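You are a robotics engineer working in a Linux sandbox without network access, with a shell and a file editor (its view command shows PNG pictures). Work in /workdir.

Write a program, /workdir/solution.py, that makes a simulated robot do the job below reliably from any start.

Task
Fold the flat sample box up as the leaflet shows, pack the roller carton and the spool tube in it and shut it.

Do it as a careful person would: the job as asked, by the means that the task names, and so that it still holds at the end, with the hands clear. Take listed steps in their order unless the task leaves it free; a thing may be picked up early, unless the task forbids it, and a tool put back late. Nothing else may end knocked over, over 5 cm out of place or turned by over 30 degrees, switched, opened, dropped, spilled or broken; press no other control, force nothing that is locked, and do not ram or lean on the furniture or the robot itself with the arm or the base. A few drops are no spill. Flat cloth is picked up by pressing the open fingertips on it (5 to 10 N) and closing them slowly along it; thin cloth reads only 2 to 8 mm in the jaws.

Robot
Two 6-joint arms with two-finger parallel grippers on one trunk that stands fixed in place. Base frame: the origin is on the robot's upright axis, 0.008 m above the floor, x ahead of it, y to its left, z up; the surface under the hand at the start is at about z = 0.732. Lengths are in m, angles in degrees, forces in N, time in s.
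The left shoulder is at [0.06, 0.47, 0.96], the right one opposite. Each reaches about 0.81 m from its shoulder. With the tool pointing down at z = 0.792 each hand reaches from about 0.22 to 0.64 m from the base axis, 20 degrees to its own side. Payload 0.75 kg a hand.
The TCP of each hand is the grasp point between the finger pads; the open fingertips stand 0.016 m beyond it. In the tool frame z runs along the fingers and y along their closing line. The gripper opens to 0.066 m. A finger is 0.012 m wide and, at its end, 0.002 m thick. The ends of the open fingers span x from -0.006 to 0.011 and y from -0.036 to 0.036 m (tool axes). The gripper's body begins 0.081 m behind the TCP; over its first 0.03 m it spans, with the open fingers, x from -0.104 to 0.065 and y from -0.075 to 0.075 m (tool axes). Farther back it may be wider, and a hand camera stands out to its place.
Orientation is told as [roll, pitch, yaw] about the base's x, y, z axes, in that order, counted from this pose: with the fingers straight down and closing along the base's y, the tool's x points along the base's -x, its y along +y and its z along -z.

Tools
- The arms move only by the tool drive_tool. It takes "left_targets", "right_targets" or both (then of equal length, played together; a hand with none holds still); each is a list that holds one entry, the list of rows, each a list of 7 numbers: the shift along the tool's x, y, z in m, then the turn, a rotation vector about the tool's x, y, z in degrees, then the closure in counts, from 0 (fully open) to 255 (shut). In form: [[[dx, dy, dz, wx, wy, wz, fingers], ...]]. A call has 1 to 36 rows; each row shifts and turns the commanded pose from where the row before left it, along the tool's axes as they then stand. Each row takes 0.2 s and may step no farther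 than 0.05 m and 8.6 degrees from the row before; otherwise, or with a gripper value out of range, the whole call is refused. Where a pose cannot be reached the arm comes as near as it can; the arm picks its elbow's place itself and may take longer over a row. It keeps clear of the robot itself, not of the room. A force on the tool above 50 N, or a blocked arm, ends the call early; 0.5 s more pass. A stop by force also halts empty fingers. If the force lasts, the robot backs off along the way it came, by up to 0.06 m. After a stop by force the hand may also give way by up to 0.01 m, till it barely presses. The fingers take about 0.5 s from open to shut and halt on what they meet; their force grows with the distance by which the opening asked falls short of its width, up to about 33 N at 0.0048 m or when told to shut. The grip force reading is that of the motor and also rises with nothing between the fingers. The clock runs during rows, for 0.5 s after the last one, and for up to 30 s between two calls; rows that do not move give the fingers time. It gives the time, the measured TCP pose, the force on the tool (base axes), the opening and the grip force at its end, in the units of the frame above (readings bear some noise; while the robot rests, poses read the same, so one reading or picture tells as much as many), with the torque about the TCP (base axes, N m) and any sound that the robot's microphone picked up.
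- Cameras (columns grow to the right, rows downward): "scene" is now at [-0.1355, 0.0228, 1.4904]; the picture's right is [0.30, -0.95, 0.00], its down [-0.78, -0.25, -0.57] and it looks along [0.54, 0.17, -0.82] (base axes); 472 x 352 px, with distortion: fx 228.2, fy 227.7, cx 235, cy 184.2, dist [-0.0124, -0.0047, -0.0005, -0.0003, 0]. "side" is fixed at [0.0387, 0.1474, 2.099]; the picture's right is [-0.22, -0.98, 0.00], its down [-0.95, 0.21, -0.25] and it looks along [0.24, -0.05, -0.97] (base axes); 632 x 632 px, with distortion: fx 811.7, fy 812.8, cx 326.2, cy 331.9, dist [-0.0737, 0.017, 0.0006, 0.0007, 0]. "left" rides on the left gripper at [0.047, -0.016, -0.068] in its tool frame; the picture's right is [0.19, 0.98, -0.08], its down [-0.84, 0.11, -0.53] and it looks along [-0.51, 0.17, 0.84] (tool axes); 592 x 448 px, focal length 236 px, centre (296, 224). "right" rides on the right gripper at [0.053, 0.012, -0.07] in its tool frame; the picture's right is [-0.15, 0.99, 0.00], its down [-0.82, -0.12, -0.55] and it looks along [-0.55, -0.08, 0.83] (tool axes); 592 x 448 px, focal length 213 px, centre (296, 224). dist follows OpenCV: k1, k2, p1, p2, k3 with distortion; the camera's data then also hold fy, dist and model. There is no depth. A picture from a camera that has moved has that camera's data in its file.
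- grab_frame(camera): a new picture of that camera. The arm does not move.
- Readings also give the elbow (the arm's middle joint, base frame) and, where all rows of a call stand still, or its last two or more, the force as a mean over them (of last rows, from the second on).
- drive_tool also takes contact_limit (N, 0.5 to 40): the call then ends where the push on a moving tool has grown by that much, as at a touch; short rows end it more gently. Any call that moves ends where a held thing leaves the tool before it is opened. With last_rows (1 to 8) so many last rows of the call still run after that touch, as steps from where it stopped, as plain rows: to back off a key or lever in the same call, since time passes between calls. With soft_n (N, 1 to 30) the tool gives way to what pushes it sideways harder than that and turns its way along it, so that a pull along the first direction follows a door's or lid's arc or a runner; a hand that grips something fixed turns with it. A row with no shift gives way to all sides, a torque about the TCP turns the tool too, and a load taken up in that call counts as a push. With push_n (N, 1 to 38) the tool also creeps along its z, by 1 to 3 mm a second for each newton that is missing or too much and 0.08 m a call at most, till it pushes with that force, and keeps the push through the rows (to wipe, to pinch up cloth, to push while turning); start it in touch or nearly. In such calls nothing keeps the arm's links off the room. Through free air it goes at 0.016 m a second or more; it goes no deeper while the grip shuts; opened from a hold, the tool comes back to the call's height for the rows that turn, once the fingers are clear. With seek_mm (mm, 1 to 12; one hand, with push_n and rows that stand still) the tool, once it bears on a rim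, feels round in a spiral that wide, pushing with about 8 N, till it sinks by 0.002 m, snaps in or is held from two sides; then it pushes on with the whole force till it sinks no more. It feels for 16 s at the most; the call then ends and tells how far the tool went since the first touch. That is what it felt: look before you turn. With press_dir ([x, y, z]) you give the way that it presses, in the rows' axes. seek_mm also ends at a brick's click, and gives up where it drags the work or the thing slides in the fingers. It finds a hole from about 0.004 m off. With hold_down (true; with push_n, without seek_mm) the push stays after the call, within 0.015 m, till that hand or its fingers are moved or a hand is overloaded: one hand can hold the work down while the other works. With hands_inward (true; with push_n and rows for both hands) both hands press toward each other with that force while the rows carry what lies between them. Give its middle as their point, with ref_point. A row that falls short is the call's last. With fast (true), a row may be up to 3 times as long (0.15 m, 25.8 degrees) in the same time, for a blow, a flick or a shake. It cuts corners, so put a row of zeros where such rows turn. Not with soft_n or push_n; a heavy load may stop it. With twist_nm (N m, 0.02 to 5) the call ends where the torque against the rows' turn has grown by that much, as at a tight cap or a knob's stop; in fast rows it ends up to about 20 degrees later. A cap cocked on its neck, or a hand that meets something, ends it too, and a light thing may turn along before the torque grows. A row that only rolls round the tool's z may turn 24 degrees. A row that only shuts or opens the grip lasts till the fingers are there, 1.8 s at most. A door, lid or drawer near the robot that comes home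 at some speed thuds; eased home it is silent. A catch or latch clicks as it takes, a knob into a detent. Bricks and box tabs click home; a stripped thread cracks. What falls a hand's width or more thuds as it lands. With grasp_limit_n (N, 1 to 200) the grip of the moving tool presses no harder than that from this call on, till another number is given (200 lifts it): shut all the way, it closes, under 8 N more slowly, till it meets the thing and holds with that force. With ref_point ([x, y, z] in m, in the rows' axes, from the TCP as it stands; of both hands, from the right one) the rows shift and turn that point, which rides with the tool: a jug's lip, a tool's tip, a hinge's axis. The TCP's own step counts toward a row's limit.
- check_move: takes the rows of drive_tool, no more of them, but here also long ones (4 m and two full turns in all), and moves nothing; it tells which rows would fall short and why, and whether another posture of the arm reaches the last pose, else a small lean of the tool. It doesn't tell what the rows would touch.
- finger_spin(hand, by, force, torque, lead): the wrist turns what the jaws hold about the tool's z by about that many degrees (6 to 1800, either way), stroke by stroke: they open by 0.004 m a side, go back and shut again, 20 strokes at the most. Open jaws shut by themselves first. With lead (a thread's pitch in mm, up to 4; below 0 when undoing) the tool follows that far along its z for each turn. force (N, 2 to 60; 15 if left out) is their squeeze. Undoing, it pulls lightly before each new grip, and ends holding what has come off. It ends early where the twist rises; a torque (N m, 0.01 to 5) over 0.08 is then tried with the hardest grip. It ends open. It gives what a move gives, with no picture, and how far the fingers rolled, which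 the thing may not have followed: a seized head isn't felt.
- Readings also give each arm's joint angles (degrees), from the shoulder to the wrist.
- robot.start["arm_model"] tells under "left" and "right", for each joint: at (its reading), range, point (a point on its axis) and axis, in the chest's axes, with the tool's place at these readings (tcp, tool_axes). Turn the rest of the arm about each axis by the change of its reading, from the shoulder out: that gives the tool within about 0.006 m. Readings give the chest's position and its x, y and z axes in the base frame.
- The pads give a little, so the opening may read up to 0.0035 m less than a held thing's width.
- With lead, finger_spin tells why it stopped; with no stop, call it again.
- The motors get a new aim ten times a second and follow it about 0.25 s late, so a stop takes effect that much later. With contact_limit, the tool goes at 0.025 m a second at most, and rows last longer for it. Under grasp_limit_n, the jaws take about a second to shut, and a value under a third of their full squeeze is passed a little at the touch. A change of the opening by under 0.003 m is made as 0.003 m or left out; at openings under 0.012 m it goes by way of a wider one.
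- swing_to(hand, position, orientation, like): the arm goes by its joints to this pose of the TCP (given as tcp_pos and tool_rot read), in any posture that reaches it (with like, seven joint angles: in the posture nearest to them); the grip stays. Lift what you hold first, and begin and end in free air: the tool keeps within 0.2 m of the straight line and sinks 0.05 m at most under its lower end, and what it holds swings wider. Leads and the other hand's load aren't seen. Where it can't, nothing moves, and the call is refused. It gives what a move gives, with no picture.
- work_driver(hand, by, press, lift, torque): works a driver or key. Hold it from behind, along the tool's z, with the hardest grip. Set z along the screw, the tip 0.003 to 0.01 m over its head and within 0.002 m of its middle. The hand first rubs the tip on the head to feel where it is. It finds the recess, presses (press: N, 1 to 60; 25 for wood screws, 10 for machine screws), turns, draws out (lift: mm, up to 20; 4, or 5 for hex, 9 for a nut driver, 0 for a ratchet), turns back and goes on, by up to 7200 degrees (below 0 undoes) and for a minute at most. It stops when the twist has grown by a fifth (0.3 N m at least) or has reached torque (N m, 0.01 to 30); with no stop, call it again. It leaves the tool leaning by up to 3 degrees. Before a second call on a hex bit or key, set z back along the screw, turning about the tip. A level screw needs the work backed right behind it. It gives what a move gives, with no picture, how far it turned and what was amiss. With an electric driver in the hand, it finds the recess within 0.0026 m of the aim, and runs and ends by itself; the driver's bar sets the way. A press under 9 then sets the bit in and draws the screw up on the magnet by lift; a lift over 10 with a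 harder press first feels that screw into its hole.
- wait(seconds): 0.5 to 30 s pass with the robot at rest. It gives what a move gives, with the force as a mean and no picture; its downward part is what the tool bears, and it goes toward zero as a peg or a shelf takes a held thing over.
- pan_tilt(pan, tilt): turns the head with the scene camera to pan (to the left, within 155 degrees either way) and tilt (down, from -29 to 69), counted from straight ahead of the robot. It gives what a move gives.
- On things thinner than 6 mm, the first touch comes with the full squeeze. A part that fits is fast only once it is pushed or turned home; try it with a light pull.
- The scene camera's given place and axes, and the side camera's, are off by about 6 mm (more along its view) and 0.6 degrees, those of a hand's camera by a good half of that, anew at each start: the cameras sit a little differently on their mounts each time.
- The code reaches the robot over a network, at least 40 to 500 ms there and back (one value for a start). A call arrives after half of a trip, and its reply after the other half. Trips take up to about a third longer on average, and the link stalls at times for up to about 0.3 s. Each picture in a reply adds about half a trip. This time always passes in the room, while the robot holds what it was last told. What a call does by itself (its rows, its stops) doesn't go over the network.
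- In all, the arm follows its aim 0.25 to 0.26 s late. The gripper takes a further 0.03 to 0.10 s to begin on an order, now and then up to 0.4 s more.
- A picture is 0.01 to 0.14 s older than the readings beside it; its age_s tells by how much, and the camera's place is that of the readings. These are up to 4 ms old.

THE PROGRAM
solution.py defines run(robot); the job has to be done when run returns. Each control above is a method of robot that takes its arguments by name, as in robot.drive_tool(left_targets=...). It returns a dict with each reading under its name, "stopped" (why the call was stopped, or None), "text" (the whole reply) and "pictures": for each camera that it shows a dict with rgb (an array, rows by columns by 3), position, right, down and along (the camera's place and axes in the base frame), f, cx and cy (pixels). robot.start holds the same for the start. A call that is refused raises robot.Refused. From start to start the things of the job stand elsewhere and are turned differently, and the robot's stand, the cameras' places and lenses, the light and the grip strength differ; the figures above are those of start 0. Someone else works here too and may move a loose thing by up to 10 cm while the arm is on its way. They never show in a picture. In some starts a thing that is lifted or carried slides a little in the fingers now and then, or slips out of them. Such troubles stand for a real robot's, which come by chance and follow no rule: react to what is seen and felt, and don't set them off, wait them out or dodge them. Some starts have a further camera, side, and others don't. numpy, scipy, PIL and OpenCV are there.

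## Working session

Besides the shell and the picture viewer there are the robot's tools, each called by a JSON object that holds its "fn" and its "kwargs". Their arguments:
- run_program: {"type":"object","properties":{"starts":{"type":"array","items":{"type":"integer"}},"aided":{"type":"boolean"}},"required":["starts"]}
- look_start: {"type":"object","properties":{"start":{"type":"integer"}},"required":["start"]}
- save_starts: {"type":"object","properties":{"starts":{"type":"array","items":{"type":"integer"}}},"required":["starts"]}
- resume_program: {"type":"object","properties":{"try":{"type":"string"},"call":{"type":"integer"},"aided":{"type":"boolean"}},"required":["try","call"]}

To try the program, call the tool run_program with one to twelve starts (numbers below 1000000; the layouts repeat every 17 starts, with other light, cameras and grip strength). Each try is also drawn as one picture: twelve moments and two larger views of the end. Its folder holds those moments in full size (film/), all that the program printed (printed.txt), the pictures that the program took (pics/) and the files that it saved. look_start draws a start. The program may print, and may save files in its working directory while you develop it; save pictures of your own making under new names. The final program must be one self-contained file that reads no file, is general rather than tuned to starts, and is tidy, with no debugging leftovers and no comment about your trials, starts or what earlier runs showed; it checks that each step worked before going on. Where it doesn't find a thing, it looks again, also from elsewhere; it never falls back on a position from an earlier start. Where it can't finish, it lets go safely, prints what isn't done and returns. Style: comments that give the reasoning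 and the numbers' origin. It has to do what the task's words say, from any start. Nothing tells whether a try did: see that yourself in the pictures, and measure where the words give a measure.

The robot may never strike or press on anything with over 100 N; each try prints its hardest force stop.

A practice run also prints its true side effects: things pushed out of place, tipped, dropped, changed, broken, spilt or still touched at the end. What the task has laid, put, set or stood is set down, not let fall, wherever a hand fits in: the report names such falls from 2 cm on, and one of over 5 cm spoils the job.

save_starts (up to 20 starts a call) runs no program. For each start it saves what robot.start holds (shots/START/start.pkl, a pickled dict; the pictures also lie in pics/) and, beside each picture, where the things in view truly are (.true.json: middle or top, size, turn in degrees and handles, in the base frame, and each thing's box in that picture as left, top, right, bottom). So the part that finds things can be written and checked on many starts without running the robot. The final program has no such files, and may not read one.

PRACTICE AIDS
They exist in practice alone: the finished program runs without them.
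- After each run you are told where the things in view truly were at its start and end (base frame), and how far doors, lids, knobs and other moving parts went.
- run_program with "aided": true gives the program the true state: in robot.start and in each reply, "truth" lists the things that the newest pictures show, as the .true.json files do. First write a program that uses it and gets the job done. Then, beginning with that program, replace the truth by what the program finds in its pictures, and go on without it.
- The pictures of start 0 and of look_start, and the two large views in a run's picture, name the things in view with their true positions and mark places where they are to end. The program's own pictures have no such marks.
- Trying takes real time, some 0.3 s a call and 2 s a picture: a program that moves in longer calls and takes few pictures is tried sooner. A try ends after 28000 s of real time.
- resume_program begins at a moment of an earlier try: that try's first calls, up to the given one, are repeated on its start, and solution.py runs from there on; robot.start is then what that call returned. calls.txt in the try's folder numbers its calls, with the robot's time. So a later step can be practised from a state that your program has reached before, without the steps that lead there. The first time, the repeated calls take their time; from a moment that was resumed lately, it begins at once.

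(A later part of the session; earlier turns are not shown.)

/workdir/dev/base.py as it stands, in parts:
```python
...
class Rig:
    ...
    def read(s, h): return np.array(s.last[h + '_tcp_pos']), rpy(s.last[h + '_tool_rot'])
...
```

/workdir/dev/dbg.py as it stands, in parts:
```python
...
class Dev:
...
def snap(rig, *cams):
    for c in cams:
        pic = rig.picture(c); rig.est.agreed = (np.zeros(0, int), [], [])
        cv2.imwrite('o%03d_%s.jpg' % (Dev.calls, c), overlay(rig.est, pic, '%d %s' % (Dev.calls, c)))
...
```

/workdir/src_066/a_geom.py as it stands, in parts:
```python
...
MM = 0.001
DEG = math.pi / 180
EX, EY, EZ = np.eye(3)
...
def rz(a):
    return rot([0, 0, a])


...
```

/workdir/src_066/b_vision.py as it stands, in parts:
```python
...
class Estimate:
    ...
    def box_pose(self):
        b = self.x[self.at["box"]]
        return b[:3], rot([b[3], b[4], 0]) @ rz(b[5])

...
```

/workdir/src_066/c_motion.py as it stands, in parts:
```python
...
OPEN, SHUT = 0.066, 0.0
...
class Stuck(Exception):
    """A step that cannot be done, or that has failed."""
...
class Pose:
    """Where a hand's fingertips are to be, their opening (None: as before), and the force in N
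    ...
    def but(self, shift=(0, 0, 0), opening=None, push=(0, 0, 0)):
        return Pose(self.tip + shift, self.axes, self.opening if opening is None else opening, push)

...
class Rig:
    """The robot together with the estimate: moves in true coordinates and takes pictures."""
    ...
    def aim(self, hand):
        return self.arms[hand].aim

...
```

```bash
cd /workdir && cat src/e_look.py
```

```text
# ---------------------------------------------------------------- finding things

ITEMS = {"spool tube": np.array([120, 24, 22]) * MM, "roller carton": np.array([90, 46, 20]) * MM}
# The leaflet is an A3 sheet that leans back on an easel: its corners from the middle of its foot.
LEAFLET = np.array([[0, -210, 0], [0, 210, 0], [135, 210, 265], [135, -210, 265]]) * MM
SHADOW = 0.255           # how far ahead the deck's shadow reaches


def placed(points, place, height):
    """Points of a thing that stands at place = (x, y, yaw)."""
    return points @ rz(place[2]).T + [place[0], place[1], height]


def item_corners(name):
    return brick((-500, 500), (-500, 500), (0, 1000)) * ITEMS[name]


def rim(corners, count, width):
    """Pairs of points to the inside and the outside of a rectangle's edges."""
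    share = (np.arange(count)[:, None] + 0.5) / count
    edges = [(a + share * (b - a), unit(corners.mean(0) - (a + b) / 2)) for a, b in zip(corners, np.roll(corners, -1, 0))]
    return [np.vstack([p + side * width * inward for p, inward in edges]) for side in (1, -1)]


def clearance(zone, points):
    """How far the nearest of each set of points stays outside the hull of the zone's points."""
    edges = ConvexHull(zone[:, :2]).equations
    return (points[..., :2] @ edges[:, :2].T + edges[:, 2]).max(-1).min(-1)


def climb(score, x, steps, halvings):
    """Compass search for the highest score, along the axes or along the rows of a matrix."""
    x, best = np.array(x, float), score(x)
    steps = np.diag(steps) if np.ndim(steps) == 1 else steps
    for k in range(halvings):
        for _ in range(12):
            before = best
            for step in steps / 2 ** k:
                for trial in (x + step, x - step):
                    if (value := score(trial)) > best:
                        x, best = trial, value
                        break
            if best == before:
                break
    return x, best


class View:
    """The rays of a picture that the robot does not hide, on a grid of every so many pixels."""

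    def __init__(self, pic, est):
        self.pic, self.step, self.card = pic, 4 if pic.camera in HANDS else 2, est.card_mask(pic)
        grid = np.stack(np.meshgrid(*(np.arange(0, n, self.step) for n in pic.size)), -1)
        rays = pic.rays(grid.reshape(-1, 2))
        self.free = np.isinf(solid_hits(est.robot_solids(pic.camera), pic.eye, rays)).reshape(grid.shape[:2])
        self.uv, self.rays = grid[self.free], rays[self.free.ravel()]

    def of(self, image):
        return image[self.uv[:, 1], self.uv[:, 0]]

    def at(self, image, points):
        """The image's values where these points are seen, nan where the robot hides them."""
        u, v = np.moveaxis(np.clip(self.pic.project(points) + 0.5, 0, self.pic.size - 1).astype(int), -1, 0)
        return np.where(self.free[v // self.step, u // self.step], image[v, u], np.nan)

    def on_level(self, height):
        return self.pic.eye + self.rays * ((height - self.pic.eye[2]) / np.minimum(self.rays[:, 2:], -1e-6))

    def find_outline(self, image, outline, height, turns):
        """The place within the arms' reach at which an outline is highest in this image against
        its surroundings, and that contrast (1 at most). outline(width) gives the point pairs."""
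        def contrast(xy, turn, pairs):
            inner, outer = (self.at(image, placed(p, (0, 0, turn), height) + np.c_[xy, 0 * xy[:, 0]][:, None]) for p in pairs)
            return np.nan_to_num(np.clip(inner - outer, -1, 1), nan=0.3).mean(1)
        grid, wide = np.mgrid[0.18:0.85:0.016, -0.5:0.6:0.016].reshape(2, -1).T, outline(0.014)
        coarse = [contrast(grid, turn * DEG, wide) for turn in turns]
        found = []
        for k in np.argsort([-c.max() for c in coarse])[:4]:
            place = [*grid[coarse[k].argmax()], turns[k] * DEG]
            fine = [np.vstack(p) for p in zip(*map(outline, (0.003, 0.006, 0.012)))]
            found.append(climb(lambda p: contrast(np.array([p[:2]]), p[2], fine)[0], place, [0.008, 0.008, 4 * DEG], 4))
        return max(found, key=lambda f: f[1])


def card_outline(est, pic, width):
    """Point pairs across the box's outline as it is now folded, from the middle of its bottom."""
    frames = est.frames()
    which, on_card = est.visible_edges(pic, frames, [], np.arange(0, len(EDGE_PANEL), 7))
    p, _, across = est.outline(pic, frames, which[~on_card])
    axes, middle = frames["bottom"]
    return [(p + side * width * across - middle) @ axes for side in (-1, 1)]


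def bench_outline(view, blank, beside_blank, height):
    """The edges of what is in view of the bench's top, found by the colour beside the blank."""
    pic = view.pic
    uv = pic.project(beside_blank[solid_hits([(DECK, 0.01)], pic.eye, beside_blank - pic.eye) > 1])
    warmth, light = (np.median(sample(image, uv)) for image in (pic.warmth, pic.light))
    like = (abs(cv2.blur(pic.warmth, (3, 3)) - warmth) < 0.05) & (abs(pic.light - light) < 0.4)
    cells = np.mgrid[0.1:1:0.01, -0.7:0.7:0.01, height:height:1j][..., 0].transpose(1, 2, 0)
    top = cv2.morphologyEx(np.uint8(view.at(like, cells) == 1), cv2.MORPH_OPEN, np.ones((4, 4)))
    top[clearance(blank, cells[:, :, None]) < 0] = 1
    # The items and the arms cut the top into patches with gaps of less than 0.1 m.
    patches = cv2.connectedComponents(cv2.dilate(top, np.ones((9, 9))))[1] * top
    points = cells[patches == np.bincount(patches[top > 0]).argmax(), :2]
    # Where it runs into the deck's shadow, it is taken to go on under the deck.
    return ConvexHull(np.r_[points, points[abs(points[:, 0] - 0.25) < 0.025] - [0.08, 0]]).equations


class Surveyor(Planner):
    """Keeps track of where the box, the two items, the leaflet and the bench are."""

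    def __init__(self, robot):
        super().__init__(robot)
        self.items, self.bench_edges, self.locked = {}, None, ()

    def off_bench(self, points):
        return (points[..., :2] @ self.bench_edges[:, :2].T + self.bench_edges[:, 2]).max(-1)

    def view(self, camera):
        return View(self.picture(camera), self.est)

    def put_item(self, name, place):
        middle, axes = self.est.box_pose()
        height = self.bench() + CARD * (panel_at(*((place[:2] - middle[:2]) @ axes[:2, :2])) == 0)
        self.items[name] = (place, height)
        self.obstacles[name] = solid(placed(item_corners(name), place, height))

    def find_item(self, name, view):
        """Lays the item's silhouette on its colour and its white label. Gives the share of the
        item that is in view, or 0 if it does not fit anywhere."""
        pic, height = view.pic, self.bench()
        ground = view.on_level(height + 0.01)
        on_card = np.isfinite(card_hits(self.est.frames(), pic.eye, view.rays).min(0))
        on_bench = (self.off_bench(ground) < -0.015) & np.isinf(solid_hits([(self.obstacles["leaflet"], 0.01)], pic.eye, view.rays))
        if (on_bench & ~on_card).sum() < 50:
            return 0
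        warmth, light = view.of(pic.warmth), view.of(pic.light)
        red, yellow = -np.diff(np.log(view.of(pic.rgb) + 4)).T
        warmth, light, yellow, red = (v - np.median(v[on_bench & ~on_card]) for v in (warmth, light, yellow, red))
        card = [np.median(v[on_card]) if on_card.sum() > 50 else usual
                for v, usual in ((warmth, 0.27), (yellow, 0.36), (red, 0.24), (light, 0))]
        # The head camera's few pixels on an item are blurred with their surroundings.
        blue_by, yellow_by, white_by = (0.13, 0.25, 0.3) if pic.camera in HANDS else (0.07, 0.11, 0.15)
        # Card in its own shade is as yellow as the carton, but it is also redder and darker.
        yellow -= card[1] + yellow_by + 2.5 * np.maximum(red - card[2] - 0.06, 0)
        shade = np.interp(light - card[3], (-1.5, 0, 0.5), (-1.5, 0, 0.2)) * on_card
        colours = {"spool tube": warmth < -blue_by, "roller carton": yellow + shade > 0}
        label = (light > white_by) & (warmth < card[0] - 0.08)
        # Near the robot, what is taken for bench may be the brown floor, which has a yellow stripe.
        kinds = [colours[name], sum(colours.values()) > 0, label, (warmth > 0.15) & ~on_card & (ground[:, 0] > SHADOW)]
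        votes = np.array([np.select(kinds, [1, -0.7, white, 0.6], -0.7) for white in (-0.1, 1)]).T
        votes[~on_bench & (warmth > 0.1)] = 0
        seeds, fits = ground[colours[name] & on_bench, :2], [(0, 0, None)]
        while len(seeds) > 3 and len(fits) < 4:
            seed = max(seeds[::1 + len(seeds) // 100], key=lambda s: (np.linalg.norm(seeds - s, axis=1) < 0.04).sum())
            near = np.linalg.norm(ground[:, :2] - seed, axis=1) < 0.15
            fits.append(self.fit_item(name, view, view.rays[near], votes[near], seed))
            seeds = seeds[np.linalg.norm(seeds - seed, axis=1) > 0.08]
        _, shown, place = max(fits, key=lambda fit: fit[0])
        if shown:
            self.put_item(name, place)
        return shown

    def fit_item(self, name, view, rays, votes, seed):
        """Each ray has two votes: for passing through the item, and for meeting its label there.
        Gives the fit's score, the share in view and the place."""
        pic, height, planes, size = view.pic, self.bench(), solid(item_corners(name)), ITEMS[name]

        def covered(place):
            R = rz(place[2])
            eye, own = (pic.eye - [*place[:2], height]) @ R, rays @ R
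            hit = np.flatnonzero(np.isfinite(solid_hits([(planes, 0)], eye, own)))
            top = eye + own[hit] * (size[2] - eye[2]) / own[hit, 2:]
            return votes[hit, 1 * (abs(top[:, :2]) < size[:2] * [0.43, 0.4]).all(1)]
        starts = [[*placed(np.array([along, 0, 0]), (*seed, turn), 0)[:2], turn]
                  for turn in np.arange(0, 180, 15) * DEG for along in (-0.04, 0, 0.04)]
        starts = sorted(starts + list(self.items.get(name, ())[:1]), key=lambda place: -covered(place).sum())
        place, score = max((climb(lambda p: covered(p).sum(), s, rz(s[2]).T * [[0.012], [0.012], [12 * DEG]], 5) for s in starts[:4]),
                           key=lambda found: found[1])
        whole = cv2.contourArea(cv2.convexHull(np.float32(pic.project(placed(item_corners(name), place, height))))) / view.step ** 2
        score, shown = score / whole, len(covered(place)) / whole
        return (score, shown, place) if shown > 0.36 and score > 0.4 * shown + 0.1 * (1 - shown) else (0, 0, None)

    def find_box(self, view, turns, beyond=0.0):
        """Seeks the box, folded as it is, all over the bench in a fixed camera's picture. This
        is rough, so it counts only if it finds the box beyond that distance from where it was."""
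        place, contrast = view.find_outline(view.pic.warmth / 0.15, functools.partial(card_outline, self.est, view.pic),
                                            self.est.box_pose()[0][2], turns)
        found = contrast > 0.42 and np.linalg.norm(wrap(place - self.place()) * [1, 1, 0.12]) > beyond
        if found:
            self.est.reset(self.est.at["place"], place, [0.012, 0.012, 3 * DEG])
        return found

    def area_votes(self, view):
        """Rays that pass near the box, and for each, +1 if it meets card and -1 if not."""
        vote = 2 * view.of(view.card) - 1
        vote[(self.off_bench(view.on_level(self.bench())) > 0) & (vote > 0)] = 0.1       # the floor is brown too
        vote[np.isfinite(solid_hits([(s, 0.004) for s in self.obstacles.values()], view.pic.eye, view.rays))] = 0
        near = np.linalg.norm(np.cross(unit(view.rays), self.est.box_pose()[0] - view.pic.eye), axis=1) < 0.38
        keep = np.flatnonzero(near & (vote != 0))[::3]
        return view.pic.eye, view.rays[keep], vote[keep]

    def edge_votes(self, view, frames):
        """By panel, how many of its edge samples lie on an edge in the picture, and how many do not."""
        est, pic = self.est, view.pic
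        est.place_camera(pic)
        which, on_card = est.visible_edges(pic, frames, [], np.flatnonzero(EDGE_PANEL))
        p, _, across = est.outline(pic, frames, which)
        uv = pic.project(p)
        found = est.edge_strength(pic, view.card, uv, unit(pic.project(p + 1e-4 * across) - uv + 1e-9),
                                  np.array([-0.4, 0, 0.4]) * view.step, on_card).max(1) > 0.35
        # Card before card, or in the deck's shadow, often shows no edge, and shadows show false
        # ones. A crease has samples from both of its panels.
        weight = np.where(on_card | (p[:, 0] < SHADOW), 0.35, 1) / (1 + (EDGE_CREASE[which] >= 0))
        weight *= np.isfinite(view.at(view.card, p))
        return np.array([np.bincount(EDGE_PANEL[which], weight * (found == kind), len(NAMES)) for kind in (1, 0)])

    def area_score(self, areas):
        frames = self.est.frames()
        return sum(vote[np.isfinite(card_hits(frames, eye, rays).min(0))].sum() for eye, rays, vote in areas)

    def match_silhouettes(self, areas, creases):
        """Finds the box's place and these creases' angles roughly, however wrong they were."""
        est = self.est
        i = np.array([*est.at["place"], *(est.at[c] for c in creases)])
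        before, steps = est.x[i], np.array([0.016, 0.016] + [6 * DEG] * (1 + len(creases)))

        def score(x):
            est.x[i] = x
            return self.area_score(areas) - 2 * np.log1p(((x - before) / steps) ** 2).sum()
        x, _ = climb(score, before, steps, 2)
        for k in range(3, len(x)):
            x = max([x] + [np.r_[x[:k], a * DEG, x[k + 1:]] for a in range(0, 111, 10)], key=score)
        est.reset(i, climb(score, x, steps / 2, 2)[0], np.maximum(np.sqrt(est.P[i, i]), steps / 3))

    def make_out(self, views, least=0.6):
        """Fits the box. An edge fit finds only what is near, so where edges disagree it is begun
        again from other places and angles; such a fit is kept only if it is clearly better."""
        est, areas = self.est, [self.area_votes(view) for view in views]
        est.loosen_box()
        for crease in self.locked:
            est.expect(crease, 89.5, 1.5)
        x0, P0, creases, fits = est.x.copy(), est.P.copy(), est.at["creases"], []
        unsure = [c for c in CREASES if est.doubt(c) > 5]

        def fit(handicap=0):
            agree = self.try_fit(views, 0)
            found, missed = np.stack([self.edge_votes(view, est.frames()) for view in views], 1)
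            surprise = np.log1p((est.x - x0)[creases] ** 2 / (P0[creases, creases] + (3 * DEG) ** 2)).sum()
            wrong = [NAMES[k] for k in np.flatnonzero((missed > 4 + 0.25 * found).any(0))]
            fits.append((self.area_score(areas) + (0.5 * found - missed).sum() - 6 * surprise - handicap,
                         est.x, est.P, agree, [c for c in CREASES if any(hangs_on(panel, c) for panel in wrong)]))
            est.x, est.P = x0.copy(), P0.copy()
            return max(fits, key=lambda f: f[0])[1:]
        x, P, agree, wrong = fit()
        for widen in (lambda: self.match_silhouettes(areas, unsure), lambda: est.loosen_box(20)):
            if agree < 0.75:
                widen()
                x, P, agree, wrong = fit(10)
        for crease, turn in itertools.product(CREASES, (-15, 15, -40, 40)):
            base = x if agree > 0.6 else x0
            if crease in wrong and crease not in self.locked and -20 < base[est.at[crease]] / DEG + turn < 115:
                est.x[est.at["place"]], est.x[creases] = base[est.at["place"]], base[creases]
                for c in wrong:
                    if hangs_on(c, crease):
                        est.expect(c, base[est.at[c]] / DEG + turn if c == crease else x0[est.at[c]] / DEG, 8)
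                x, P, agree, wrong = fit(10)
        est.x, est.P = (x, P) if agree > least else (x0, P0)
        return agree > least

    def try_fit(self, views, least=0.6):
        """Fits the edges in the pictures and gives the share of them that agree. If that is too
        small, it takes the fit back and gives 0."""
        est = self.est
        before = (est.x.copy(), est.P.copy())
        shares, counts = np.array([est.fit(view.pic) for view in views]).T
        agree = shares @ counts / max(counts.sum(), 1)
        if agree < least:
            est.x, est.P = before
        return agree * (agree >= least)

    def look(self, *cameras, doubt=2.5):
        """A last correction from close by, of about so many mm. Such a picture may show too little
        of the box to fit it, so the head camera has the say on whether the box is still there."""
        before = self.est.box_pose()[0]
        views = [self.view(camera) for camera in cameras]
        self.est.loosen_box(doubt)
        seen = self.try_fit(views)
        if not seen:
            scene = self.view("scene")
            seen = self.try_fit([scene], 0.7) or self.make_out([scene, *views]) or self.make_out([scene], 0.5)
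        if not seen or np.linalg.norm(self.est.box_pose()[0] - before) > (10 + 3 * doubt) * MM:
            raise Stuck("the box is not where it was")

    def viewpoint(self, hand, target, distance, lean, heading, spin):
        """The pose that has the target in the half of the hand's picture that the fingers leave free."""
        away = math.atan2(*(target - SHOULDER[hand])[1::-1]) + heading * DEG
        axes = rz(away) @ ry(-lean * DEG) @ rz(spin * DEG - away) @ DOWN
        sight = axes[:, 2]
        axes = axes @ ry(12 * DEG)
        return Pose(target - distance * sight - axes @ self.est.mount[hand][0], axes, OPEN)

    def go_and_view(self, hand, target, distance=0.29, lean=15, spin=None):
        """Takes the hand's camera to where it sees the target about as asked."""
        def pose(_, farther, *way):
            return self.viewpoint(hand, target, distance + farther, *way)

        def dislike(_, farther, its_lean, heading, its_spin):
            turn = abs(math.sin(its_spin * DEG)) if spin is None else abs(wrap((its_spin - spin) * DEG))
            return 2 * farther + abs(its_lean - lean) / 150 + abs(heading) / 400 + 0.2 * turn + 0.08 * np.linalg.norm(
                rotvec(self.aim(hand).axes.T @ rz(its_spin * DEG) @ DOWN))
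        self.travel(hand, pose(*self.choose(
            "look from above", itertools.product([hand], (0, 0.06), (0, 15, 30, 45, 55), (0, -40, 40), range(0, 360, 30)),
            lambda *way: [(pose(*way), self.est.frames())], (), [self.aim(other(hand))], dislike)))
        return self.view(hand)

    def inspect(self, hand, y=-20, leans=(15, 0, 35)):
        """Finds the box and its crease angles anew, from above this place on its middle line."""
        est = self.est
        for lean in leans:
            middle, axes = est.box_pose()
            height = max(0.02, (card_points(est.frames())[:, 2].max() - middle[2]) / 3)
            views = [self.go_and_view(hand, middle + axes @ [0, y * MM, height], lean=lean), self.view("scene")]
            if self.make_out(views):
                return
            if not any(self.aim(h).push.any() for h in HANDS):
                self.find_box(views[1], self.place()[2] / DEG + np.arange(-42, 43, 6), 0.03)
        raise Stuck("the box cannot be made out")

    def calibrate(self, hand, ways):
        """Looks at the flat blank from several sides, which tells the arm's errors."""
        self.take_turn(hand)
        fingers_seen = False
        for way in ways:
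            middle, axes = self.est.box_pose()
            view = self.go_and_view(hand, middle + axes[:, 1] * (0.04 if hand == "left" else -0.07), *way)
            fingers_seen = fingers_seen or self.est.fit_fingers(view.pic)
            if not self.try_fit([self.view("scene")]):
                self.inspect(hand)
            else:
                self.try_fit([view])

    def survey(self):
        """With the hands drawn back, the head camera shows all that is on the bench."""
        for hand in HANDS:
            self.swing(hand, PARKED[hand])
        for pan in (0, -25, 25):
            self.call("pan_tilt", pan=pan, tilt=55)
            self.call("wait", seconds=1)
            view = self.view("scene")
            if self.find_box(view, range(-180, 180, 6)) and self.try_fit([view]):
                break
        else:
            raise Stuck("the flat box is not to be seen")
        view = View(view.pic, self.est)
        foot, _ = view.find_outline(view.pic.light / 0.4, functools.partial(rim, LEAFLET, 10), self.bench(), range(-90, 91, 6))
        self.obstacles["leaflet"] = solid(placed(np.r_[LEAFLET, LEAFLET[:2] + [0.19, 0, 0]], foot, self.bench()))
        beside = placed(card_outline(self.est, view.pic, 0.025)[1], self.place(), self.bench())
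        self.bench_edges = bench_outline(view, placed(EDGE_POINT, self.place(), 0), beside, self.bench())
        self.calibrate("left", [(0.32, 15, 0), (0.24, 30, -60), (0.22, 15, 30)])
        for name in ITEMS:
            self.locate(name)

    def locate(self, name):
        """Seeks an item with the head camera, and failing that with a hand's, all over the bench."""
        self.park(self.busy)
        self.take_turn("left")
        if self.find_item(name, self.view("scene")):
            return
        spots = [self.items[name][0][:2]] if name in self.items else []
        for spot in spots + [self.place()[:2], (0.28, 0.22), (0.52, 0.22), (0.4, 0.42), (0.26, 0), (0.58, 0)]:
            if any(self.find_item(name, view()) for view in (
                    lambda: self.go_and_view("left", np.array([*spot, self.bench()])), lambda: self.view("scene"))):
                return
        raise Stuck("the " + name + " is not to be seen")
```

```bash
cd /workdir && cat src/c_motion.py src/d_plan.py; grep -h "LEFT\|MISHAP" runs/06[0-7]_*/out.txt | cut -c1-200 | head -60
```

```text
# ---------------------------------------------------------------- moving

OPEN, SHUT = 0.066, 0.0
HARD = 200               # the grip limit that lifts the limit


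class Stuck(Exception):
    """A step that cannot be done, or that has failed."""


class Cramped(Stuck):
    """A move for which there is no room."""


class Pose:
    """Where a hand's fingertips are to be, their opening (None: as before), and the force in N
    with which they are to bear on what they touch."""

    def __init__(self, tip, axes, opening=None, push=(0, 0, 0)):
        self.tip, self.axes = np.array(tip, float), axes
        self.opening, self.push = opening, np.array(push, float)

    def but(self, shift=(0, 0, 0), opening=None, push=(0, 0, 0)):
        return Pose(self.tip + shift, self.axes, self.opening if opening is None else opening, push)

    def back(self, distance):
        return self.but(-distance * self.axes[:, 2])

    def toward(self, other, share):
        return Pose(self.tip + share * (other.tip - self.tip),
                    self.axes @ rot(share * rotvec(self.axes.T @ other.axes)),
                    self.opening + share * (other.opening - self.opening),
                    self.push + share * (other.push - self.push))


def on_panel(frame, point, axes, opening, finger=0):
    """The pose that puts the middle of one finger's end (+1 or -1; 0: midway between the two)
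    at a point of a panel. Point (mm) and tool axes are given as on the flat blank."""
    R, t = frame
    middle = np.array([3.4 * MM, finger * opening / 2, 0])
    return Pose(t + R @ (np.array(point) * MM - axes @ middle), R @ axes, opening)


class Arm:
    """Turns wanted joint angles into commands. A joint with friction stays behind its command
    by a fixed angle, on the side that it came from, so the command is given that much lead."""

    # From readings against commands: the droop and the friction both grow with a joint's load.
    DROOP = np.array([0, 0.87, 0.35, 0.3, 0.3, 0]) * DEG
    LAG = np.array([0.06, 0, 0, 0.1, 0.22, 0.12]) * DEG
    LAG_BY_LOAD = np.array([0, 0.55, 0.35, 0, 0, 0]) * DEG
    STIFFNESS = np.array([130, 450, 400, 40, 100, 20.0])          # N m a radian, from pressing

    def __init__(self, hand, q, pose):
        self.hand, self.aim = hand, pose
        self.restart(q)

    def restart(self, q):
        """A stop makes the measured pose the command, from which the arm then sinks a little."""
        self.wanted, self.lost = q, True
        self.way = np.clip(3 * weight_torques(self.hand, q), -1, 1) * (self.DROOP > 0)
        self.command = q + self.lead(q)

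    def lead(self, q):
        load = weight_torques(self.hand, q)
        return (self.LAG + self.LAG_BY_LOAD * abs(load)) * self.way - self.DROOP * load

    def row(self, q, pose):
        """The drive row that leads to these joint readings."""
        self.way = np.clip(self.way + wrap(q - self.wanted) / (0.1 * DEG), -1, 1)
        p0, R0 = forward(self.hand, self.command)[:2]
        self.aim, self.wanted = pose, q
        self.command = q + self.lead(q) + jacobian(self.hand, q)[:3].T @ pose.push / self.STIFFNESS
        self.command[4] = min(self.command[4], 124.5 * DEG)       # the wrist's end would stop both arms
        p1, R1 = forward(self.hand, self.command)[:2]
        shift, turn = (p1 - TIP * R1[:, 2]) - (p0 - TIP * R0[:, 2]), rotvec(R0.T @ R1)
        # What a row cannot hold is left to the next one.
        excess = max(np.linalg.norm(shift) / 0.049, np.linalg.norm(turn) / (8.5 * DEG))
        if excess > 1:
            shift, turn = shift / excess, turn / excess
            self.command = inverse(self.hand, p0 + shift + TIP * R0 @ (rot(turn)[:, 2] - EZ), R0 @ rot(turn))
        counts = round(255 * (1 - min(max(pose.opening / OPEN, 0), 1)))
        return [*map(float, shift @ R0), *map(float, turn / DEG), counts]


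class Rig:
    """The robot together with the estimate: moves in true coordinates and takes pictures."""

    def __init__(self, robot):
        self.robot, self.sounds, self.force = robot, [], {}
        self.est = Estimate(robot.start)
        self.arms = {h: Arm(h, self.est.joints[h], Pose(*self.est.hand_pose(h), OPEN)) for h in HANDS}

    def call(self, tool, **arguments):
        reply = getattr(self.robot, tool)(**arguments)
        if "left_tcp_pos" in reply:
            self.sounds.append(reply.get("heard") or "")
            self.force = {hand: np.array(reply.get(hand + "_mean force", reply[hand + "_force"])) for hand in HANDS}
            self.est.take_readings(reply)
        return reply

    def aim(self, hand):
        return self.arms[hand].aim

    def tip(self, hand):
        return self.est.hand_pose(hand)[0]

    def lag(self, hand):
        """How far the fingertips are from where they are to be."""
        return self.tip(hand) - self.aim(hand).tip

    def swing(self, hand, pose):
        """Goes by the joints, which also makes the commanded pose known exactly."""
        arm = self.arms[hand]
        q = self.est.joints_for(hand, pose.tip, pose.axes)
        tip, R = forward(hand, q)[:2]
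        s = 1 if hand == "right" else -1
        like = np.array([s * q[0], q[1], 0, q[2], s * q[3], q[4], s * q[5]]) / DEG + [0, -11.3, 0, 11.3, 0, 0, 0]
        self.call("swing_to", hand=hand, position=(tip - TIP * R[:, 2]).tolist(), like=like.tolist(),
                  orientation=Rotation.from_matrix(R @ DOWN).as_euler("xyz", degrees=True).tolist())
        arm.way = np.sign(wrap(q - arm.wanted))
        arm.aim, arm.wanted, arm.command = pose.but(opening=arm.aim.opening), q, q
        arm.lost = False

    def move(self, speed=0.1, rest=0, **paths):
        """Leads each named hand through its poses (one, or a list), the hands in step, at this
        speed in m/s; then rests for so many rows."""
        options = {k: paths.pop(k) for k in list(paths) if k not in HANDS}
        paths = {h: p if isinstance(p, list) else [p] for h, p in paths.items()}
        steps = {h: [] for h in paths}
        now = {h: self.aim(h) for h in paths}
        for k in range(max(map(len, paths.values()))):
            goal = {h: p[min(k, len(p) - 1)] for h, p in paths.items()}
            goal = {h: Pose(g.tip, g.axes, now[h].opening if g.opening is None else g.opening, g.push)
                    for h, g in goal.items()}
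            count = math.ceil(max(max(np.linalg.norm(goal[h].tip - now[h].tip) / (0.2 * speed),
                                      np.linalg.norm(rotvec(now[h].axes.T @ goal[h].axes))
                                      / min(5.5 * DEG, speed * 2), 0.5) for h in paths))
            for h in paths:
                if now[h].opening == SHUT < goal[h].opening:
                    now[h] = now[h].but(opening=self.est.opening[h], push=now[h].push)
                steps[h] += [now[h].toward(goal[h], (i + 1) / count) for i in range(count)]
            now = goal
        self.drive({h: s + s[-1:] * rest for h, s in steps.items()}, **options)

    def drive(self, steps, go_on=6, **options):
        """Plays the steps. The robot also stops when card that both fingers touched gives way,
        or when a load keeps the hand 3 degrees off its row; that is gone on from so many times."""
        while any(steps.values()):
            rows = {h + "_targets": [[self.arms[h].row(self.est.joints_for(h, p.tip, p.axes), p) for p in s[:36]]]
                    for h, s in steps.items()}
            reply, done = self.call("drive_tool", **rows, **options), 36
            stopped = reply["stopped"] or next((text for key, text in reply.items() if "out of reach" in key), None)
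            if stopped:
                halted = HANDS if reply["stopped"] else list(steps)
                for hand in halted:
                    self.arms[hand].restart(self.est.joints[hand])
                row, go_on = re.search(r"row (\d+).*(held thing|short by 0.0 m)", stopped), go_on - 1
                if not row or go_on < 0:
                    for hand in steps:
                        self.arms[hand].aim = Pose(*self.est.hand_pose(hand), self.aim(hand).opening)
                    raise Stuck(stopped)
                count, done = max(map(len, steps.values())), max(int(row[1]) - 2, 0)
                steps = {h: steps.get(h, [self.aim(h)] * count) for h in halted}
            steps = {h: s[done:] for h, s in steps.items()}

    def picture(self, camera):
        pic = Picture(camera, self.call("grab_frame", camera=camera)["pictures"][camera])
        self.est.attach(pic)
        return pic


# ---------------------------------------------------------------- keeping clear

def other(hand):
    return HANDS[hand == "left"]


def wires(corners, step=0.02):
    """Points along all edges of a convex body and across its faces."""
    pairs = {tuple(sorted(p)) for s in ConvexHull(corners).simplices for p in itertools.combinations(s, 2)}
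    lines = [np.linspace(corners[a], corners[b], 2 + int(np.linalg.norm(corners[a] - corners[b]) / step))
             for a, b in pairs]
    return np.unique(np.vstack(lines).round(5), axis=0)


@functools.lru_cache(None)
def hand_shape(opening_mm):
    """The parts' planes, where each part's planes begin, and points on the hand above its tips."""
    parts = hand_parts(opening_mm * MM)
    planes = [solid(p) for p in parts]
    points = np.vstack([wires(p, 0.03) for p in parts])
    return np.vstack(planes), np.cumsum([0] + [len(p) for p in planes[:-1]]), points[points[:, 2] < -0.01]


def hand_points(pose):
    return pose.tip + hand_shape(4 * round(pose.opening / (4 * MM)))[2] @ pose.axes.T


def from_hand(pose, points):
    """How far these points are from each part of the hand; the first four are the fingers."""
    planes, firsts, _ = hand_shape(4 * round(pose.opening / (4 * MM)))
    return np.maximum.reduceat(planes[:, :3] @ ((points - pose.tip) @ pose.axes).T + planes[:, 3:], firsts)


def from_solid(planes, points):
    return (points @ planes[:, :3].T + planes[:, 3]).max(1)


def card_samples():
    x, y = np.mgrid[-130:131:13, -295:176:13].reshape(2, -1) * MM
    panel = np.r_[panel_at(x, y), EDGE_PANEL[::3]]
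    points = np.r_[np.c_[x, y, 0 * x], EDGE_POINT[::3]]
    return {name: points[panel == i] for i, name in enumerate(NAMES)}


CARD_POINTS = card_samples()
CARD_PANEL = np.repeat(range(len(NAMES)), [len(CARD_POINTS[name]) for name in NAMES])


def card_points(frames):
    return np.vstack([CARD_POINTS[name] @ frames[name][0].T + frames[name][1] for name in NAMES])


# Out of the other hand's way and of the head camera's view of the bench.
PARKED = {"left": Pose([0.28, 0.46, 0.98], DOWN, OPEN), "right": Pose([0.2, -0.3, 0.98], rz(30 * DEG) @ DOWN, OPEN)}


class Planner(Rig):
    """Chooses among ways of doing a step the one with the most room all round."""

    def __init__(self, robot):
        super().__init__(robot)
        self.obstacles, self.busy = {}, "left"

    def place(self):
        """The box's x, y and yaw."""
        return self.est.x[self.est.at["place"]]

    def bench(self):
        return self.est.box_pose()[0][2] - CARD / 2

    def margins(self, hand, pose, frames, touched, partners):
        """The room left at a pose, in mm or degrees, the cheap checks first."""
        q = self.est.joints_for(hand, pose.tip, pose.axes, 1)
        wrist = pose.tip - (WRIST_TO_TCP + TIP) * pose.axes[:, 2]
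        beyond = np.linalg.norm(wrist - SHOULDER[hand]) - UPPER_ARM - FOREARM
        yield "reach", 2 * (81 - q[1] / DEG) if beyond < 0 else -beyond / MM - 10
        yield "elbow", 2 * (144 - q[2] / DEG)       # folded tighter, the arm meets itself
        # A nearly straight wrist would need fast rolls of the forearm.
        yield "wrist", min(172 - abs(q[3]) / DEG, 172 - abs(q[5]) / DEG, q[4] / DEG - 10, 124 - q[4] / DEG)
        points = hand_points(pose)
        forearm = np.linspace(wrist, forward(hand, q)[3][2], 7)
        yield "bench", 2 * (points[:, 2].min() - self.bench()) / MM
        # The robot halts of itself 20 mm short of its own body.
        yield "deck", 2 * (min(from_solid(DECK, points).min(), from_solid(DECK, forearm).min() - 0.04) / MM - 20)
        for name, planes in self.obstacles.items():
            if name not in touched:
                yield name, min(from_solid(planes, points).min(), from_solid(planes, forearm).min() - 0.045) / MM
        for partner in partners:
            its_forearm = np.linspace(*forward(other(hand), inverse(other(hand), partner.tip, partner.axes))[3][2:4], 7)
            yield "other hand", min(from_hand(partner, points).min(), from_hand(pose, hand_points(partner)).min(),
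                                    from_hand(partner, forearm).min() - 0.04,
                                    from_hand(pose, its_forearm).min() - 0.04) / MM - 15
        gaps = from_hand(pose, card_points(frames))
        gaps[:4, np.isin(CARD_PANEL, [i for i, name in enumerate(NAMES) if name in touched])] = np.inf
        yield "card", 2 * (gaps.min() - CARD / 2) / MM

    def risk(self, hand, path, touched=(), partners=(), limit=np.inf):
        """Of a path of (pose, frames): 1 where a margin is used up, 0.1 where 18 are left."""
        joints = np.array([inverse(hand, pose.tip, pose.axes) for pose, _ in path])
        if len(path) > 1 and abs(np.diff(joints, axis=0)).max() > 100 * DEG:
            return np.inf
        worst = {}
        for pose, frames in path[-1:] + path[:-1]:
            for name, margin in self.margins(hand, pose, frames, touched, partners):
                worst[name] = max(worst.get(name, 0), math.exp(min(-margin / 8, 20)))
                if sum(worst.values()) > limit:
                    return np.inf
        return sum(worst.values())

    def safest(self, options, path_of, touched, partners, dislike, limit):
        """The option, a tuple that begins with the hand, whose path runs the least risk; and that risk."""
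        best = None
        dislike = dislike or (lambda *option: 0)
        for option in sorted(options, key=lambda o: dislike(*o)):
            extra = dislike(*option)
            if extra >= limit:
                break
            cost = extra + self.risk(option[0], path_of(*option), touched, partners, limit - extra)
            if cost < limit:
                best, limit = option, cost
        return best, limit

    def choose(self, what, options, path_of, touched=(), partners=(), dislike=None, limit=2.5):
        best, _ = self.safest(options, path_of, touched, partners, dislike, limit)
        if best is None:
            raise Cramped("there is no room to " + what)
        return best

    def travel(self, hand, goal, touched=()):
        """Through free air by the joints, over what is in the way or round it."""
        if np.linalg.norm(self.lag(hand)) > 0.015:
            self.arms[hand].aim, self.arms[hand].lost = Pose(*self.est.hand_pose(hand), self.aim(hand).opening), True
        if self.arms[hand].lost:
            self.swing(hand, self.aim(hand).but(0.02 * EZ))
        start, frames = self.aim(hand).but(), self.est.frames()
        goal = goal.but(opening=start.opening if goal.opening is None else goal.opening)

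        def way(up, back, fineness):
            stops = [start] + [p.but(up * EZ + back * unit((SHOULDER[hand] - p.tip) * [0.3, 1, 0]))
                               for p in (start, goal) if up or back] + [goal]
            joints = [self.est.joints_for(hand, p.tip, p.axes) for p in stops]
            poses = []
            for a, b, qa, qb in zip(stops, stops[1:], joints, joints[1:]):
                speeds = np.array([jacobian(hand, q) @ (qb - qa) for q in np.linspace(qa, qb, 4)])
                count = 1 + int(fineness * max(np.linalg.norm(speeds[:, :3], axis=1).max() / 0.035,
                                               np.linalg.norm(speeds[:, 3:], axis=1).max() / (6.5 * DEG),
                                               abs(qb - qa).max() / (12 * DEG)))
                poses += [Pose(*self.est.hand_pose(hand, qa + k * (qb - qa)), a.toward(b, k).opening)
                          for k in np.arange(1, count + 1) / count]
            return poses
        _, up, back = self.choose(
            "move the " + hand + " hand", itertools.product([hand], (0, 0.04, 0.09, 0.15), (0, 0.08, 0.16)),
            lambda _, up, back: [(p, frames) for p in way(up, back, 0.7)], touched, [self.aim(other(hand))],
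            lambda _, up, back: 0.5 * (up + back), 6)
        self.drive({hand: way(up, back, 1) + [goal] * 2})

    def park(self, hand):
        if self.aim(hand).push.any():
            self.withdraw(hand, 0.07)
        if np.linalg.norm(self.aim(hand).tip - PARKED[hand].tip) > 0.01:
            self.travel(hand, PARKED[hand])

    def take_turn(self, hand):
        self.park(other(hand))
        self.busy = hand

    def withdraw(self, hand, distance=0.05, opening=None):
        """Opens the fingers, if an opening is given, and draws them back along themselves."""
        eased = [self.aim(hand).but()] * 3 * bool(self.aim(hand).push.any())
        pose = self.aim(hand).but(opening=opening)
        self.move(0.06, grasp_limit_n=HARD, **{hand: eased + [pose] * 3 + [pose.back(distance)]})
113 dr t253 R b[-97.8 -25.7 12.8] e[1.2 -4.0 0.9] F[-2.2 -1.9 0.8] w39.7 LEFT 3  box [456 -69 740] -9 t0 side-=55 
80 dr t192 R b[98.2 1.8 10.3] e[-2.8 -1.6 -0.9] F[0.2 -1.2 1.3] w45.8 LEFT 4  box [301 -113 746] -23 t0 side+=22 
MISHAP 307 the front stays at 20 degrees @ lock_front>roll_front>require
96 dr t186 R b[-97.6 -5.8 9.2] e[3.2 -2.4 -1.9] F[-0.8 0.4 5.0] w43.9 LEFT 4  box [420 -102 750] 13 t0 side-=28 
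MISHAP 383 row 35 (row 35: the arm would meet the robot's body; short by 0.004 m and 4.0 degrees) @ fold_wings>bend_wing>bend>travel>drive
148 dr t346 L b[-99.6 22.8 10.6] e[1.4 1.2 -0.6] F[-3.8 2.7 -0.3] w44.0 LEFT 4   side-=24 
166 dr t384 L b[-104.0 5.2 9.9] e[-4.4 1.9 -0.9] F[-2.1 1.8 0.7] w40.0 LEFT 4   side-=49 
100 dr t197 R b[100.5 -0.0 9.0] e[-0.6 -3.4 -2.1] F[-0.1 -1.9 -0.5] w43.9 LEFT 4  box [299 -111 746] -23 t0 side+=20 
118 dr t228 R b[101.4 -1.6 10.8] e[1.3 -5.0 -0.1] F[-1.4 0.5 4.4] w42.2 LEFT 3  box [292 -108 746] -24 t0 side+=48 
99 dr t241 R b[99.0 1.8 10.1] e[-2.0 -1.6 -1.1] F[-0.6 -0.4 5.2] w43.9 LEFT 4   side+=23 
117 dr t276 R b[102.3 2.6 9.6] e[2.4 -0.8 -1.3] F[-0.5 0.2 1.1] w41.0 LEFT 4   side+=47 
189 dr t450 L b[-105.7 30.0 8.9] e[-4.9 1.7 -2.4] F[0.2 -0.2 1.4] w44.9 LEFT 4  box [403 23 736] 0 t0 side-=35 
68 dr t166 R b[-98.7 0.6 8.8] e[2.4 -2.8 -2.3] F[0.1 -1.0 3.8] w43.6 LEFT 4   side-=23 
86 dr t201 R b[-99.8 -0.2 8.9] e[-0.3 -3.6 -1.7] F[0.3 -0.1 0.4] w41.0 LEFT 4  box [336 -163 734] -61 t0 side-=45 
MISHAP 421 stopped in row 3 (right hand): the arm was blocked; the commanded pose is now the measured one @ pack>carry>move>drive
96 dr t194 R b[103.7 1.2 11.0] e[4.1 -2.1 0.1] F[1.4 0.9 0.3] w39.9 LEFT 4  box [290 -124 751] 15 t0 side+=46 
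142 dr t299 R b[-106.4 -46.3 9.6] e[-5.4 0.3 -1.6] F[-1.6 0.0 3.7] w46.4 LEFT 4   side-=21 
96 dr t190 R b[-104.9 -21.7 10.0] e[-5.5 -0.1 -0.6] F[-0.8 -3.1 0.7] w41.0 LEFT 4   side-=44 
142 dr t287 R b[102.4 -49.3 10.5] e[1.4 -2.7 -0.7] F[0.9 1.8 5.3] w45.9 LEFT 4  box [386 -61 734] -13 t0 side+=22 
68 dr t166 R b[-99.2 0.4 9.1] e[1.9 -3.0 -2.1] F[0.4 -1.4 3.2] w43.6 LEFT 4  box [333 -158 734] -61 t0 side-=21 
86 dr t201 R b[-100.5 -0.7 9.3] e[-1.0 -4.1 -1.4] F[0.3 0.2 0.5] w41.0 LEFT 4  box [337 -165 734] -61 t0 side-=44 
MISHAP 421 stopped in row 8 (right hand): the arm was blocked; the commanded pose is now the measured one @ pack>carry>move>drive
MISHAP 441 stopped in row 3 (right hand): the arm was blocked; the commanded pose is now the measured one @ pack>carry>move>drive
138 dr t279 L b[-105.0 47.3 9.0] e[-3.9 0.7 -2.2] F[-1.7 2.3 -0.2] w44.7 LEFT 4  box [398 -5 741] -1 t0 side-=20 
68 dr t155 R b[-99.3 -55.1 9.5] e[1.8 -1.7 -1.6] F[-1.1 -1.0 0.5] w45.2 LEFT 4  box [487 -98 737] -3 t0 side-=20 
MISHAP 99 the fingers have missed a side @ first_side>raise_side>take_side
MISHAP 201 there is no room to take a side @ second_side>raise_side>take_side>choose
MISHAP 220 there is no room to take a side @ second_side>raise_side>take_side>choose
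80 dr t185 R b[-101.6 2.3 9.0] e[-0.5 -1.1 -2.1] F[-2.0 -2.0 1.1] w44.4 LEFT 4   side-=22 
98 dr t219 R b[-102.8 3.0 9.7] e[-3.3 -0.4 -0.8] F[0.6 -1.4 4.1] w40.9 LEFT 4  box [469 -134 743] -12 t0 side-=49 
MISHAP 34 there is no room to carry the roller carton @ make_room>fetch>set_aside>carry>choose
78 dr t180 R b[-99.1 2.1 10.8] e[1.9 -1.3 -0.4] F[-1.9 -0.9 -0.2] w44.0 LEFT 3   side-=23 
96 dr t216 R b[-99.1 2.7 11.6] e[0.1 -0.7 1.1] F[-3.3 -2.4 1.3] w40.1 LEFT 3  box [440 -188 742] -3 t0 side-=52 
142 dr t322 R b[101.0 -26.0 8.8] e[-0.1 -4.4 -2.4] F[-0.1 0.6 4.5] w45.1 LEFT 4  box [363 -78 741] -5 t0 side+=22 
MISHAP 396 there is no room to carry the roller carton @ pack>fetch>set_aside>carry>choose
MISHAP 402 there is no room to carry the roller carton @ pack>fetch>set_aside>carry>choose
112 dr t226 L b[98.1 22.9 12.1] e[-1.6 1.3 -0.1] F[-0.1 3.1 0.3] w40.8 LEFT 4  box [287 -67 746] 17 t0 side+=23 
189 dr t386 R b[-104.7 -46.1 10.3] e[-3.6 0.5 -0.8] F[-2.3 -2.2 0.2] w43.2 LEFT 4  box [380 -8 746] 0 t0 side-=25 
MISHAP 41 there is no room to carry the roller carton @ fetch>set_aside>carry>choose
MISHAP 47 there is no room to carry the roller carton @ fetch>set_aside>carry>choose
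MISHAP 53 there is no room to carry the roller carton @ fetch>set_aside>carry>choose
57 dr t136 R b[139.0 124.0 38.7] e[-3.1 -2.5 -2.5] F[-1.8 -0.2 0.7] w17.7 LEFT 6  box [417 -190 741] -1 t0  
MISHAP 57 stopped in row 6 (right hand): the held thing left the tool; the commanded pose is now the measured one @ fetch>set_aside>carry>move>drive
68 dr t153 R b[-100.0 -54.8 9.1] e[1.1 -1.4 -2.1] F[2.4 1.7 4.1] w44.7 LEFT 4  box [487 -97 737] -3 t0 side-=21 
88 dr t204 R b[-100.6 -29.5 8.9] e[-0.5 -1.1 -2.2] F[-0.2 -0.2 2.9] w42.0 LEFT 4  box [499 -101 737] -3 t0 side-=43 
MISHAP 479 the flap stays at 54 degrees @ shut>require
26 dr t56 L b[-9.6 325.7 37.0] e[-122.6 -107.6 0.5] F[-1.1 1.6 1.6] w12.1 LEFT 12   
MISHAP 26 stopped in row 12 (left hand): the held thing left the tool; the commanded pose is now the measured one @ make_room>set_aside>carry>move>drive
109 dr t258 R b[-100.2 1.4 10.4] e[0.8 -2.0 -0.7] F[-1.8 -1.0 -0.1] w43.7 LEFT 3   side-=22 
127 dr t296 R b[-100.7 1.2 8.3] e[-1.2 -2.2 -2.3] F[-1.5 -1.8 -1.0] w41.1 LEFT 4  box [437 -189 741] -2 t0 side-=46 
189 dr t434 R b[100.2 -2.1 8.2] e[-0.1 -5.5 -2.7] F[1.9 1.9 2.7] w42.5 LEFT 4   side+=48 
68 dr t128 L b[-103.7 53.0 10.1] e[-2.5 -0.4 -1.4] F[-1.2 0.6 3.9] w43.5 LEFT 4  box [486 17 751] 3 t0 side-=21 
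193 dr t404 R b[99.8 -1.3 9.9] e[-0.3 -4.7 -0.9] F[-0.1 -0.4 1.6] w42.0 LEFT 4   side+=45 
461 dr t1088 L b[-42.9 172.8 69.2] e[-46.2 211.8 -1.4] F[-1.9 1.7 1.3] w5.4 LEFT 12   
MISHAP 461 stopped in row 12 (left hand): the held thing left the tool; the commanded pose is now the measured one @ pack>carry>move>drive
95 dr t179 L b[98.9 26.2 9.0] e[-0.7 4.6 -3.1] F[-1.1 0.5 3.9] w42.2 LEFT 4  box [353 -11 751] 20 t0 side+=44 
140 dr t270 R b[-102.8 -48.2 8.4] e[-1.7 -1.6 -2.8] F[-1.0 -1.2 -0.2] w43.2 LEFT 4  box [387 -4 751] 3 t0 side-=20 
188 dr t397 L b[-105.7 29.5 9.5] e[-5.4 1.2 -1.6] F[-1.5 2.3 1.4] w41.9 LEFT 4   side-=46 
455 dr t1178 L b[46.0 330.8 60.7] e[-1.1 0.2 -7.8] F[-0.5 0.3 -2.8] w32.2 LEFT 7    
MISHAP 455 stopped in row 7 (left hand): the held thing left the tool; the commanded pose is now the measured one @ pack>carry>move>drive
```

```bash
cd /workdir && cat > dev/drop.py <<'EOF'
Dev.allowed = 5
Dev.drop = eval(open('/workdir/dev/drop.txt').read())      # (x mm, y mm, turn deg, until)
Dev.until = Dev.drop[3]
_move = Rig.move
def drop_move(self, speed=0.1, rest=0, **paths):
    if Dev.drop and speed == 0.1 and paths.get('go_on') == 0 and self.locked:
        hand = 'left' if 'left' in paths else 'right'
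        x, y, turn, _ = Dev.drop; Dev.drop = None
        o, R = self.est.box_pose(); last = paths[hand][-1]
        tip = o + R @ [x * MM, y * MM, 0]; tip[2] = last.tip[2]
        p = Pose(tip, rz(turn * DEG) @ last.axes, SHUT)
        _move(self, 0.1, 1, **{hand: paths[hand][:2] + [p]})
        _move(self, 0.1, 4, **{hand: p.but(opening=self.est.opening[hand] + 0.012)})
        snap(self, hand)
        _move(self, 0.05, 1, **{hand: p.but(0.02 * EZ, opening=self.aim(hand).opening)})
        _move(self, 0.1, 4, **{hand: p.but(0.02 * EZ, opening=SHUT)})
        snap(self, hand)
        raise Stuck('the held thing left the tool (test)')
    return _move(self, speed, rest, **paths)
Rig.move = drop_move
EOF
echo "(0, 58, 10, 11)" > dev/drop.txt; ./mk.sh drop; grep CHECKPOINT runs/067_start67/out.txt; cat t36.py show.py; sed -n 1,120p src/a_geom.py
```

```text
CHECKPOINT 1 067_start67 18 t30
CHECKPOINT 2 067_start67 43 t79
CHECKPOINT 3 067_start67 115 t219
CHECKPOINT 4 067_start67 177 t351
CHECKPOINT 5 067_start67 211 t442
CHECKPOINT 6 067_start67 239 t522
CHECKPOINT 7 067_start67 259 t566
CHECKPOINT 8 067_start67 288 t642
CHECKPOINT 9 067_start67 314 t719
CHECKPOINT 10 067_start67 382 t905
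CHECKPOINT 11 067_start67 397 t935
CHECKPOINT 12 067_start67 412 t969
CHECKPOINT 13 067_start67 450 t1068
import pickle,sys
log=pickle.load(open('/workdir/runs/%s/log.pkl'%sys.argv[1],'rb'))
for e in log:
    if int(sys.argv[2])<=e[0]<=int(sys.argv[3]):
        for t in e[3].get('truth',[]):
            if t['name'].startswith(sys.argv[4]): print(e[0],e[1],{k:v for k,v in t.items() if k in('centre','yaw','tilt','top')})
import sys,glob,cv2
from util import sheet
d=sorted(glob.glob('/workdir/runs/'+(sys.argv[1] if len(sys.argv)>1 and sys.argv[1]!='-' else '')+'*'))[-1]
fs=sorted(glob.glob(d+'/o*.jpg'))
if len(sys.argv)>2:
    sel=[]
    for a in sys.argv[2:]:
        lo,hi=(list(map(int,a.split('-')))*2)[:2]; sel+=[f for f in fs if lo<=int(f.split('/o')[-1].split('_')[0])<=hi]
    fs=sel
n=len(fs); print(d,n); sheet([cv2.imread(f) for f in fs],'/workdir/v/a.png',*((n,592) if n<3 else (2,592) if n==4 else (3,480) if n<=9 else (4,400)))
import contextlib
import functools
import itertools
import math
import re

import cv2
import numpy as np
from scipy.ndimage import map_coordinates
from scipy.spatial import ConvexHull
from scipy.spatial.transform import Rotation

MM = 0.001
DEG = math.pi / 180
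EX, EY, EZ = np.eye(3)
HANDS = ("left", "right")


# ---------------------------------------------------------------- rotations

def unit(v):
    v = np.asarray(v, float)
    return v / np.linalg.norm(v, axis=-1, keepdims=True)


def rot(v):
    return cv2.Rodrigues(np.asarray(v, float))[0]


def rotvec(R):
    return Rotation.from_matrix(R).as_rotvec()


def rx(a):
    return rot([a, 0, 0])


def ry(a):
    return rot([0, a, 0])


def rz(a):
    return rot([0, 0, a])


def aimed(along, closing):
    """Tool axes from the way that the fingers point and the way that they close."""
    x = unit(np.cross(closing, along))
    return np.column_stack([x, np.cross(unit(along), x), unit(along)])


def wrap(a):
    return (a + math.pi) % (2 * math.pi) - math.pi


# ---------------------------------------------------------------- the robot

# Link lengths and shoulders are those of robot.start["arm_model"].
UPPER_ARM, FOREARM, WRIST_TO_TCP = 0.3059, 0.3, 0.1997
TIP = 0.016                  # the fingertips' distance beyond the TCP
SHOULDER = {"left": np.array([0.06, 0.47, 0.96]), "right": np.array([0.06, -0.47, 0.96])}
DOWN = np.diag([-1.0, 1.0, -1.0])


def forward(hand, q):
    """Fingertip position, tool axes, joint axes and points on them. The joints are waist,
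    upper arm from upright, elbow from straight, forearm roll, wrist bend and tool roll."""
    waist = rz(q[0])
    fore = waist @ ry(q[1] + q[2])
    shoulder = SHOULDER[hand]
    elbow = shoulder + UPPER_ARM * (waist @ ry(q[1]))[:, 2]
    wrist = elbow + FOREARM * fore[:, 2]
    rolled = fore @ rz(q[3])
    R = rolled @ ry(q[4]) @ rz(q[5])
    axes = np.array([EZ, waist[:, 1], waist[:, 1], fore[:, 2], rolled[:, 1], R[:, 2]])
    points = np.array([shoulder, shoulder, elbow, wrist, wrist, wrist])
    return wrist + (WRIST_TO_TCP + TIP) * R[:, 2], R, axes, points


def inverse(hand, tip, R):
    """The elbow-up joints for a fingertip pose; out of reach, the arm is stretched."""
    w = tip - (WRIST_TO_TCP + TIP) * R[:, 2] - SHOULDER[hand]
    d = min(np.linalg.norm(w), UPPER_ARM + FOREARM - 1e-6)
    waist = math.atan2(w[1], w[0])
    lean = math.atan2(math.hypot(w[0], w[1]), w[2])
    upper = lean - math.acos((UPPER_ARM ** 2 + d * d - FOREARM ** 2) / (2 * UPPER_ARM * d))
    fore = lean + math.acos((FOREARM ** 2 + d * d - UPPER_ARM ** 2) / (2 * FOREARM * d))
    M = (rz(waist) @ ry(fore)).T @ R
    return np.array([waist, upper, fore - upper, math.atan2(M[1, 2], M[0, 2]),
                     math.acos(np.clip(M[2, 2], -1, 1)), math.atan2(M[2, 1], -M[2, 0])])


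def jacobian(hand, q):
    tip, _, axes, points = forward(hand, q)
    return np.vstack([np.cross(axes, tip - points).T, axes.T])


def weight_torques(hand, q):
    """Each joint's load from the arm's own weight, about 1 at a usual reach. The masses (kg)
    are those of a light arm; only their pattern matters, as the give is fitted."""
    _, R, axes, points = forward(hand, q)
    shoulder, elbow, wrist = points[1:4]
    masses = [(0.8, 0.3 * shoulder + 0.7 * elbow, 2), (0.75, (elbow + wrist) / 2, 3),
              (0.9, wrist + 0.095 * R[:, 2] - 0.011 * R[:, 0], 6)]
    torques = np.zeros(6)
    for mass, middle, joints in masses:
        torques[:joints] += 9.81 * mass * np.cross(middle - points, axes)[:joints, 2]
    return torques / [1, 6, 3, 1, 1, 0.2]


def solid(corners):
    """A convex body as its half spaces."""
    return np.unique(ConvexHull(corners).equations.round(6), axis=0)


def brick(x, y, z):
    return np.array([[a, b, c] for a in x for b in y for c in z]) * MM


def finger_end(side, opening):
```

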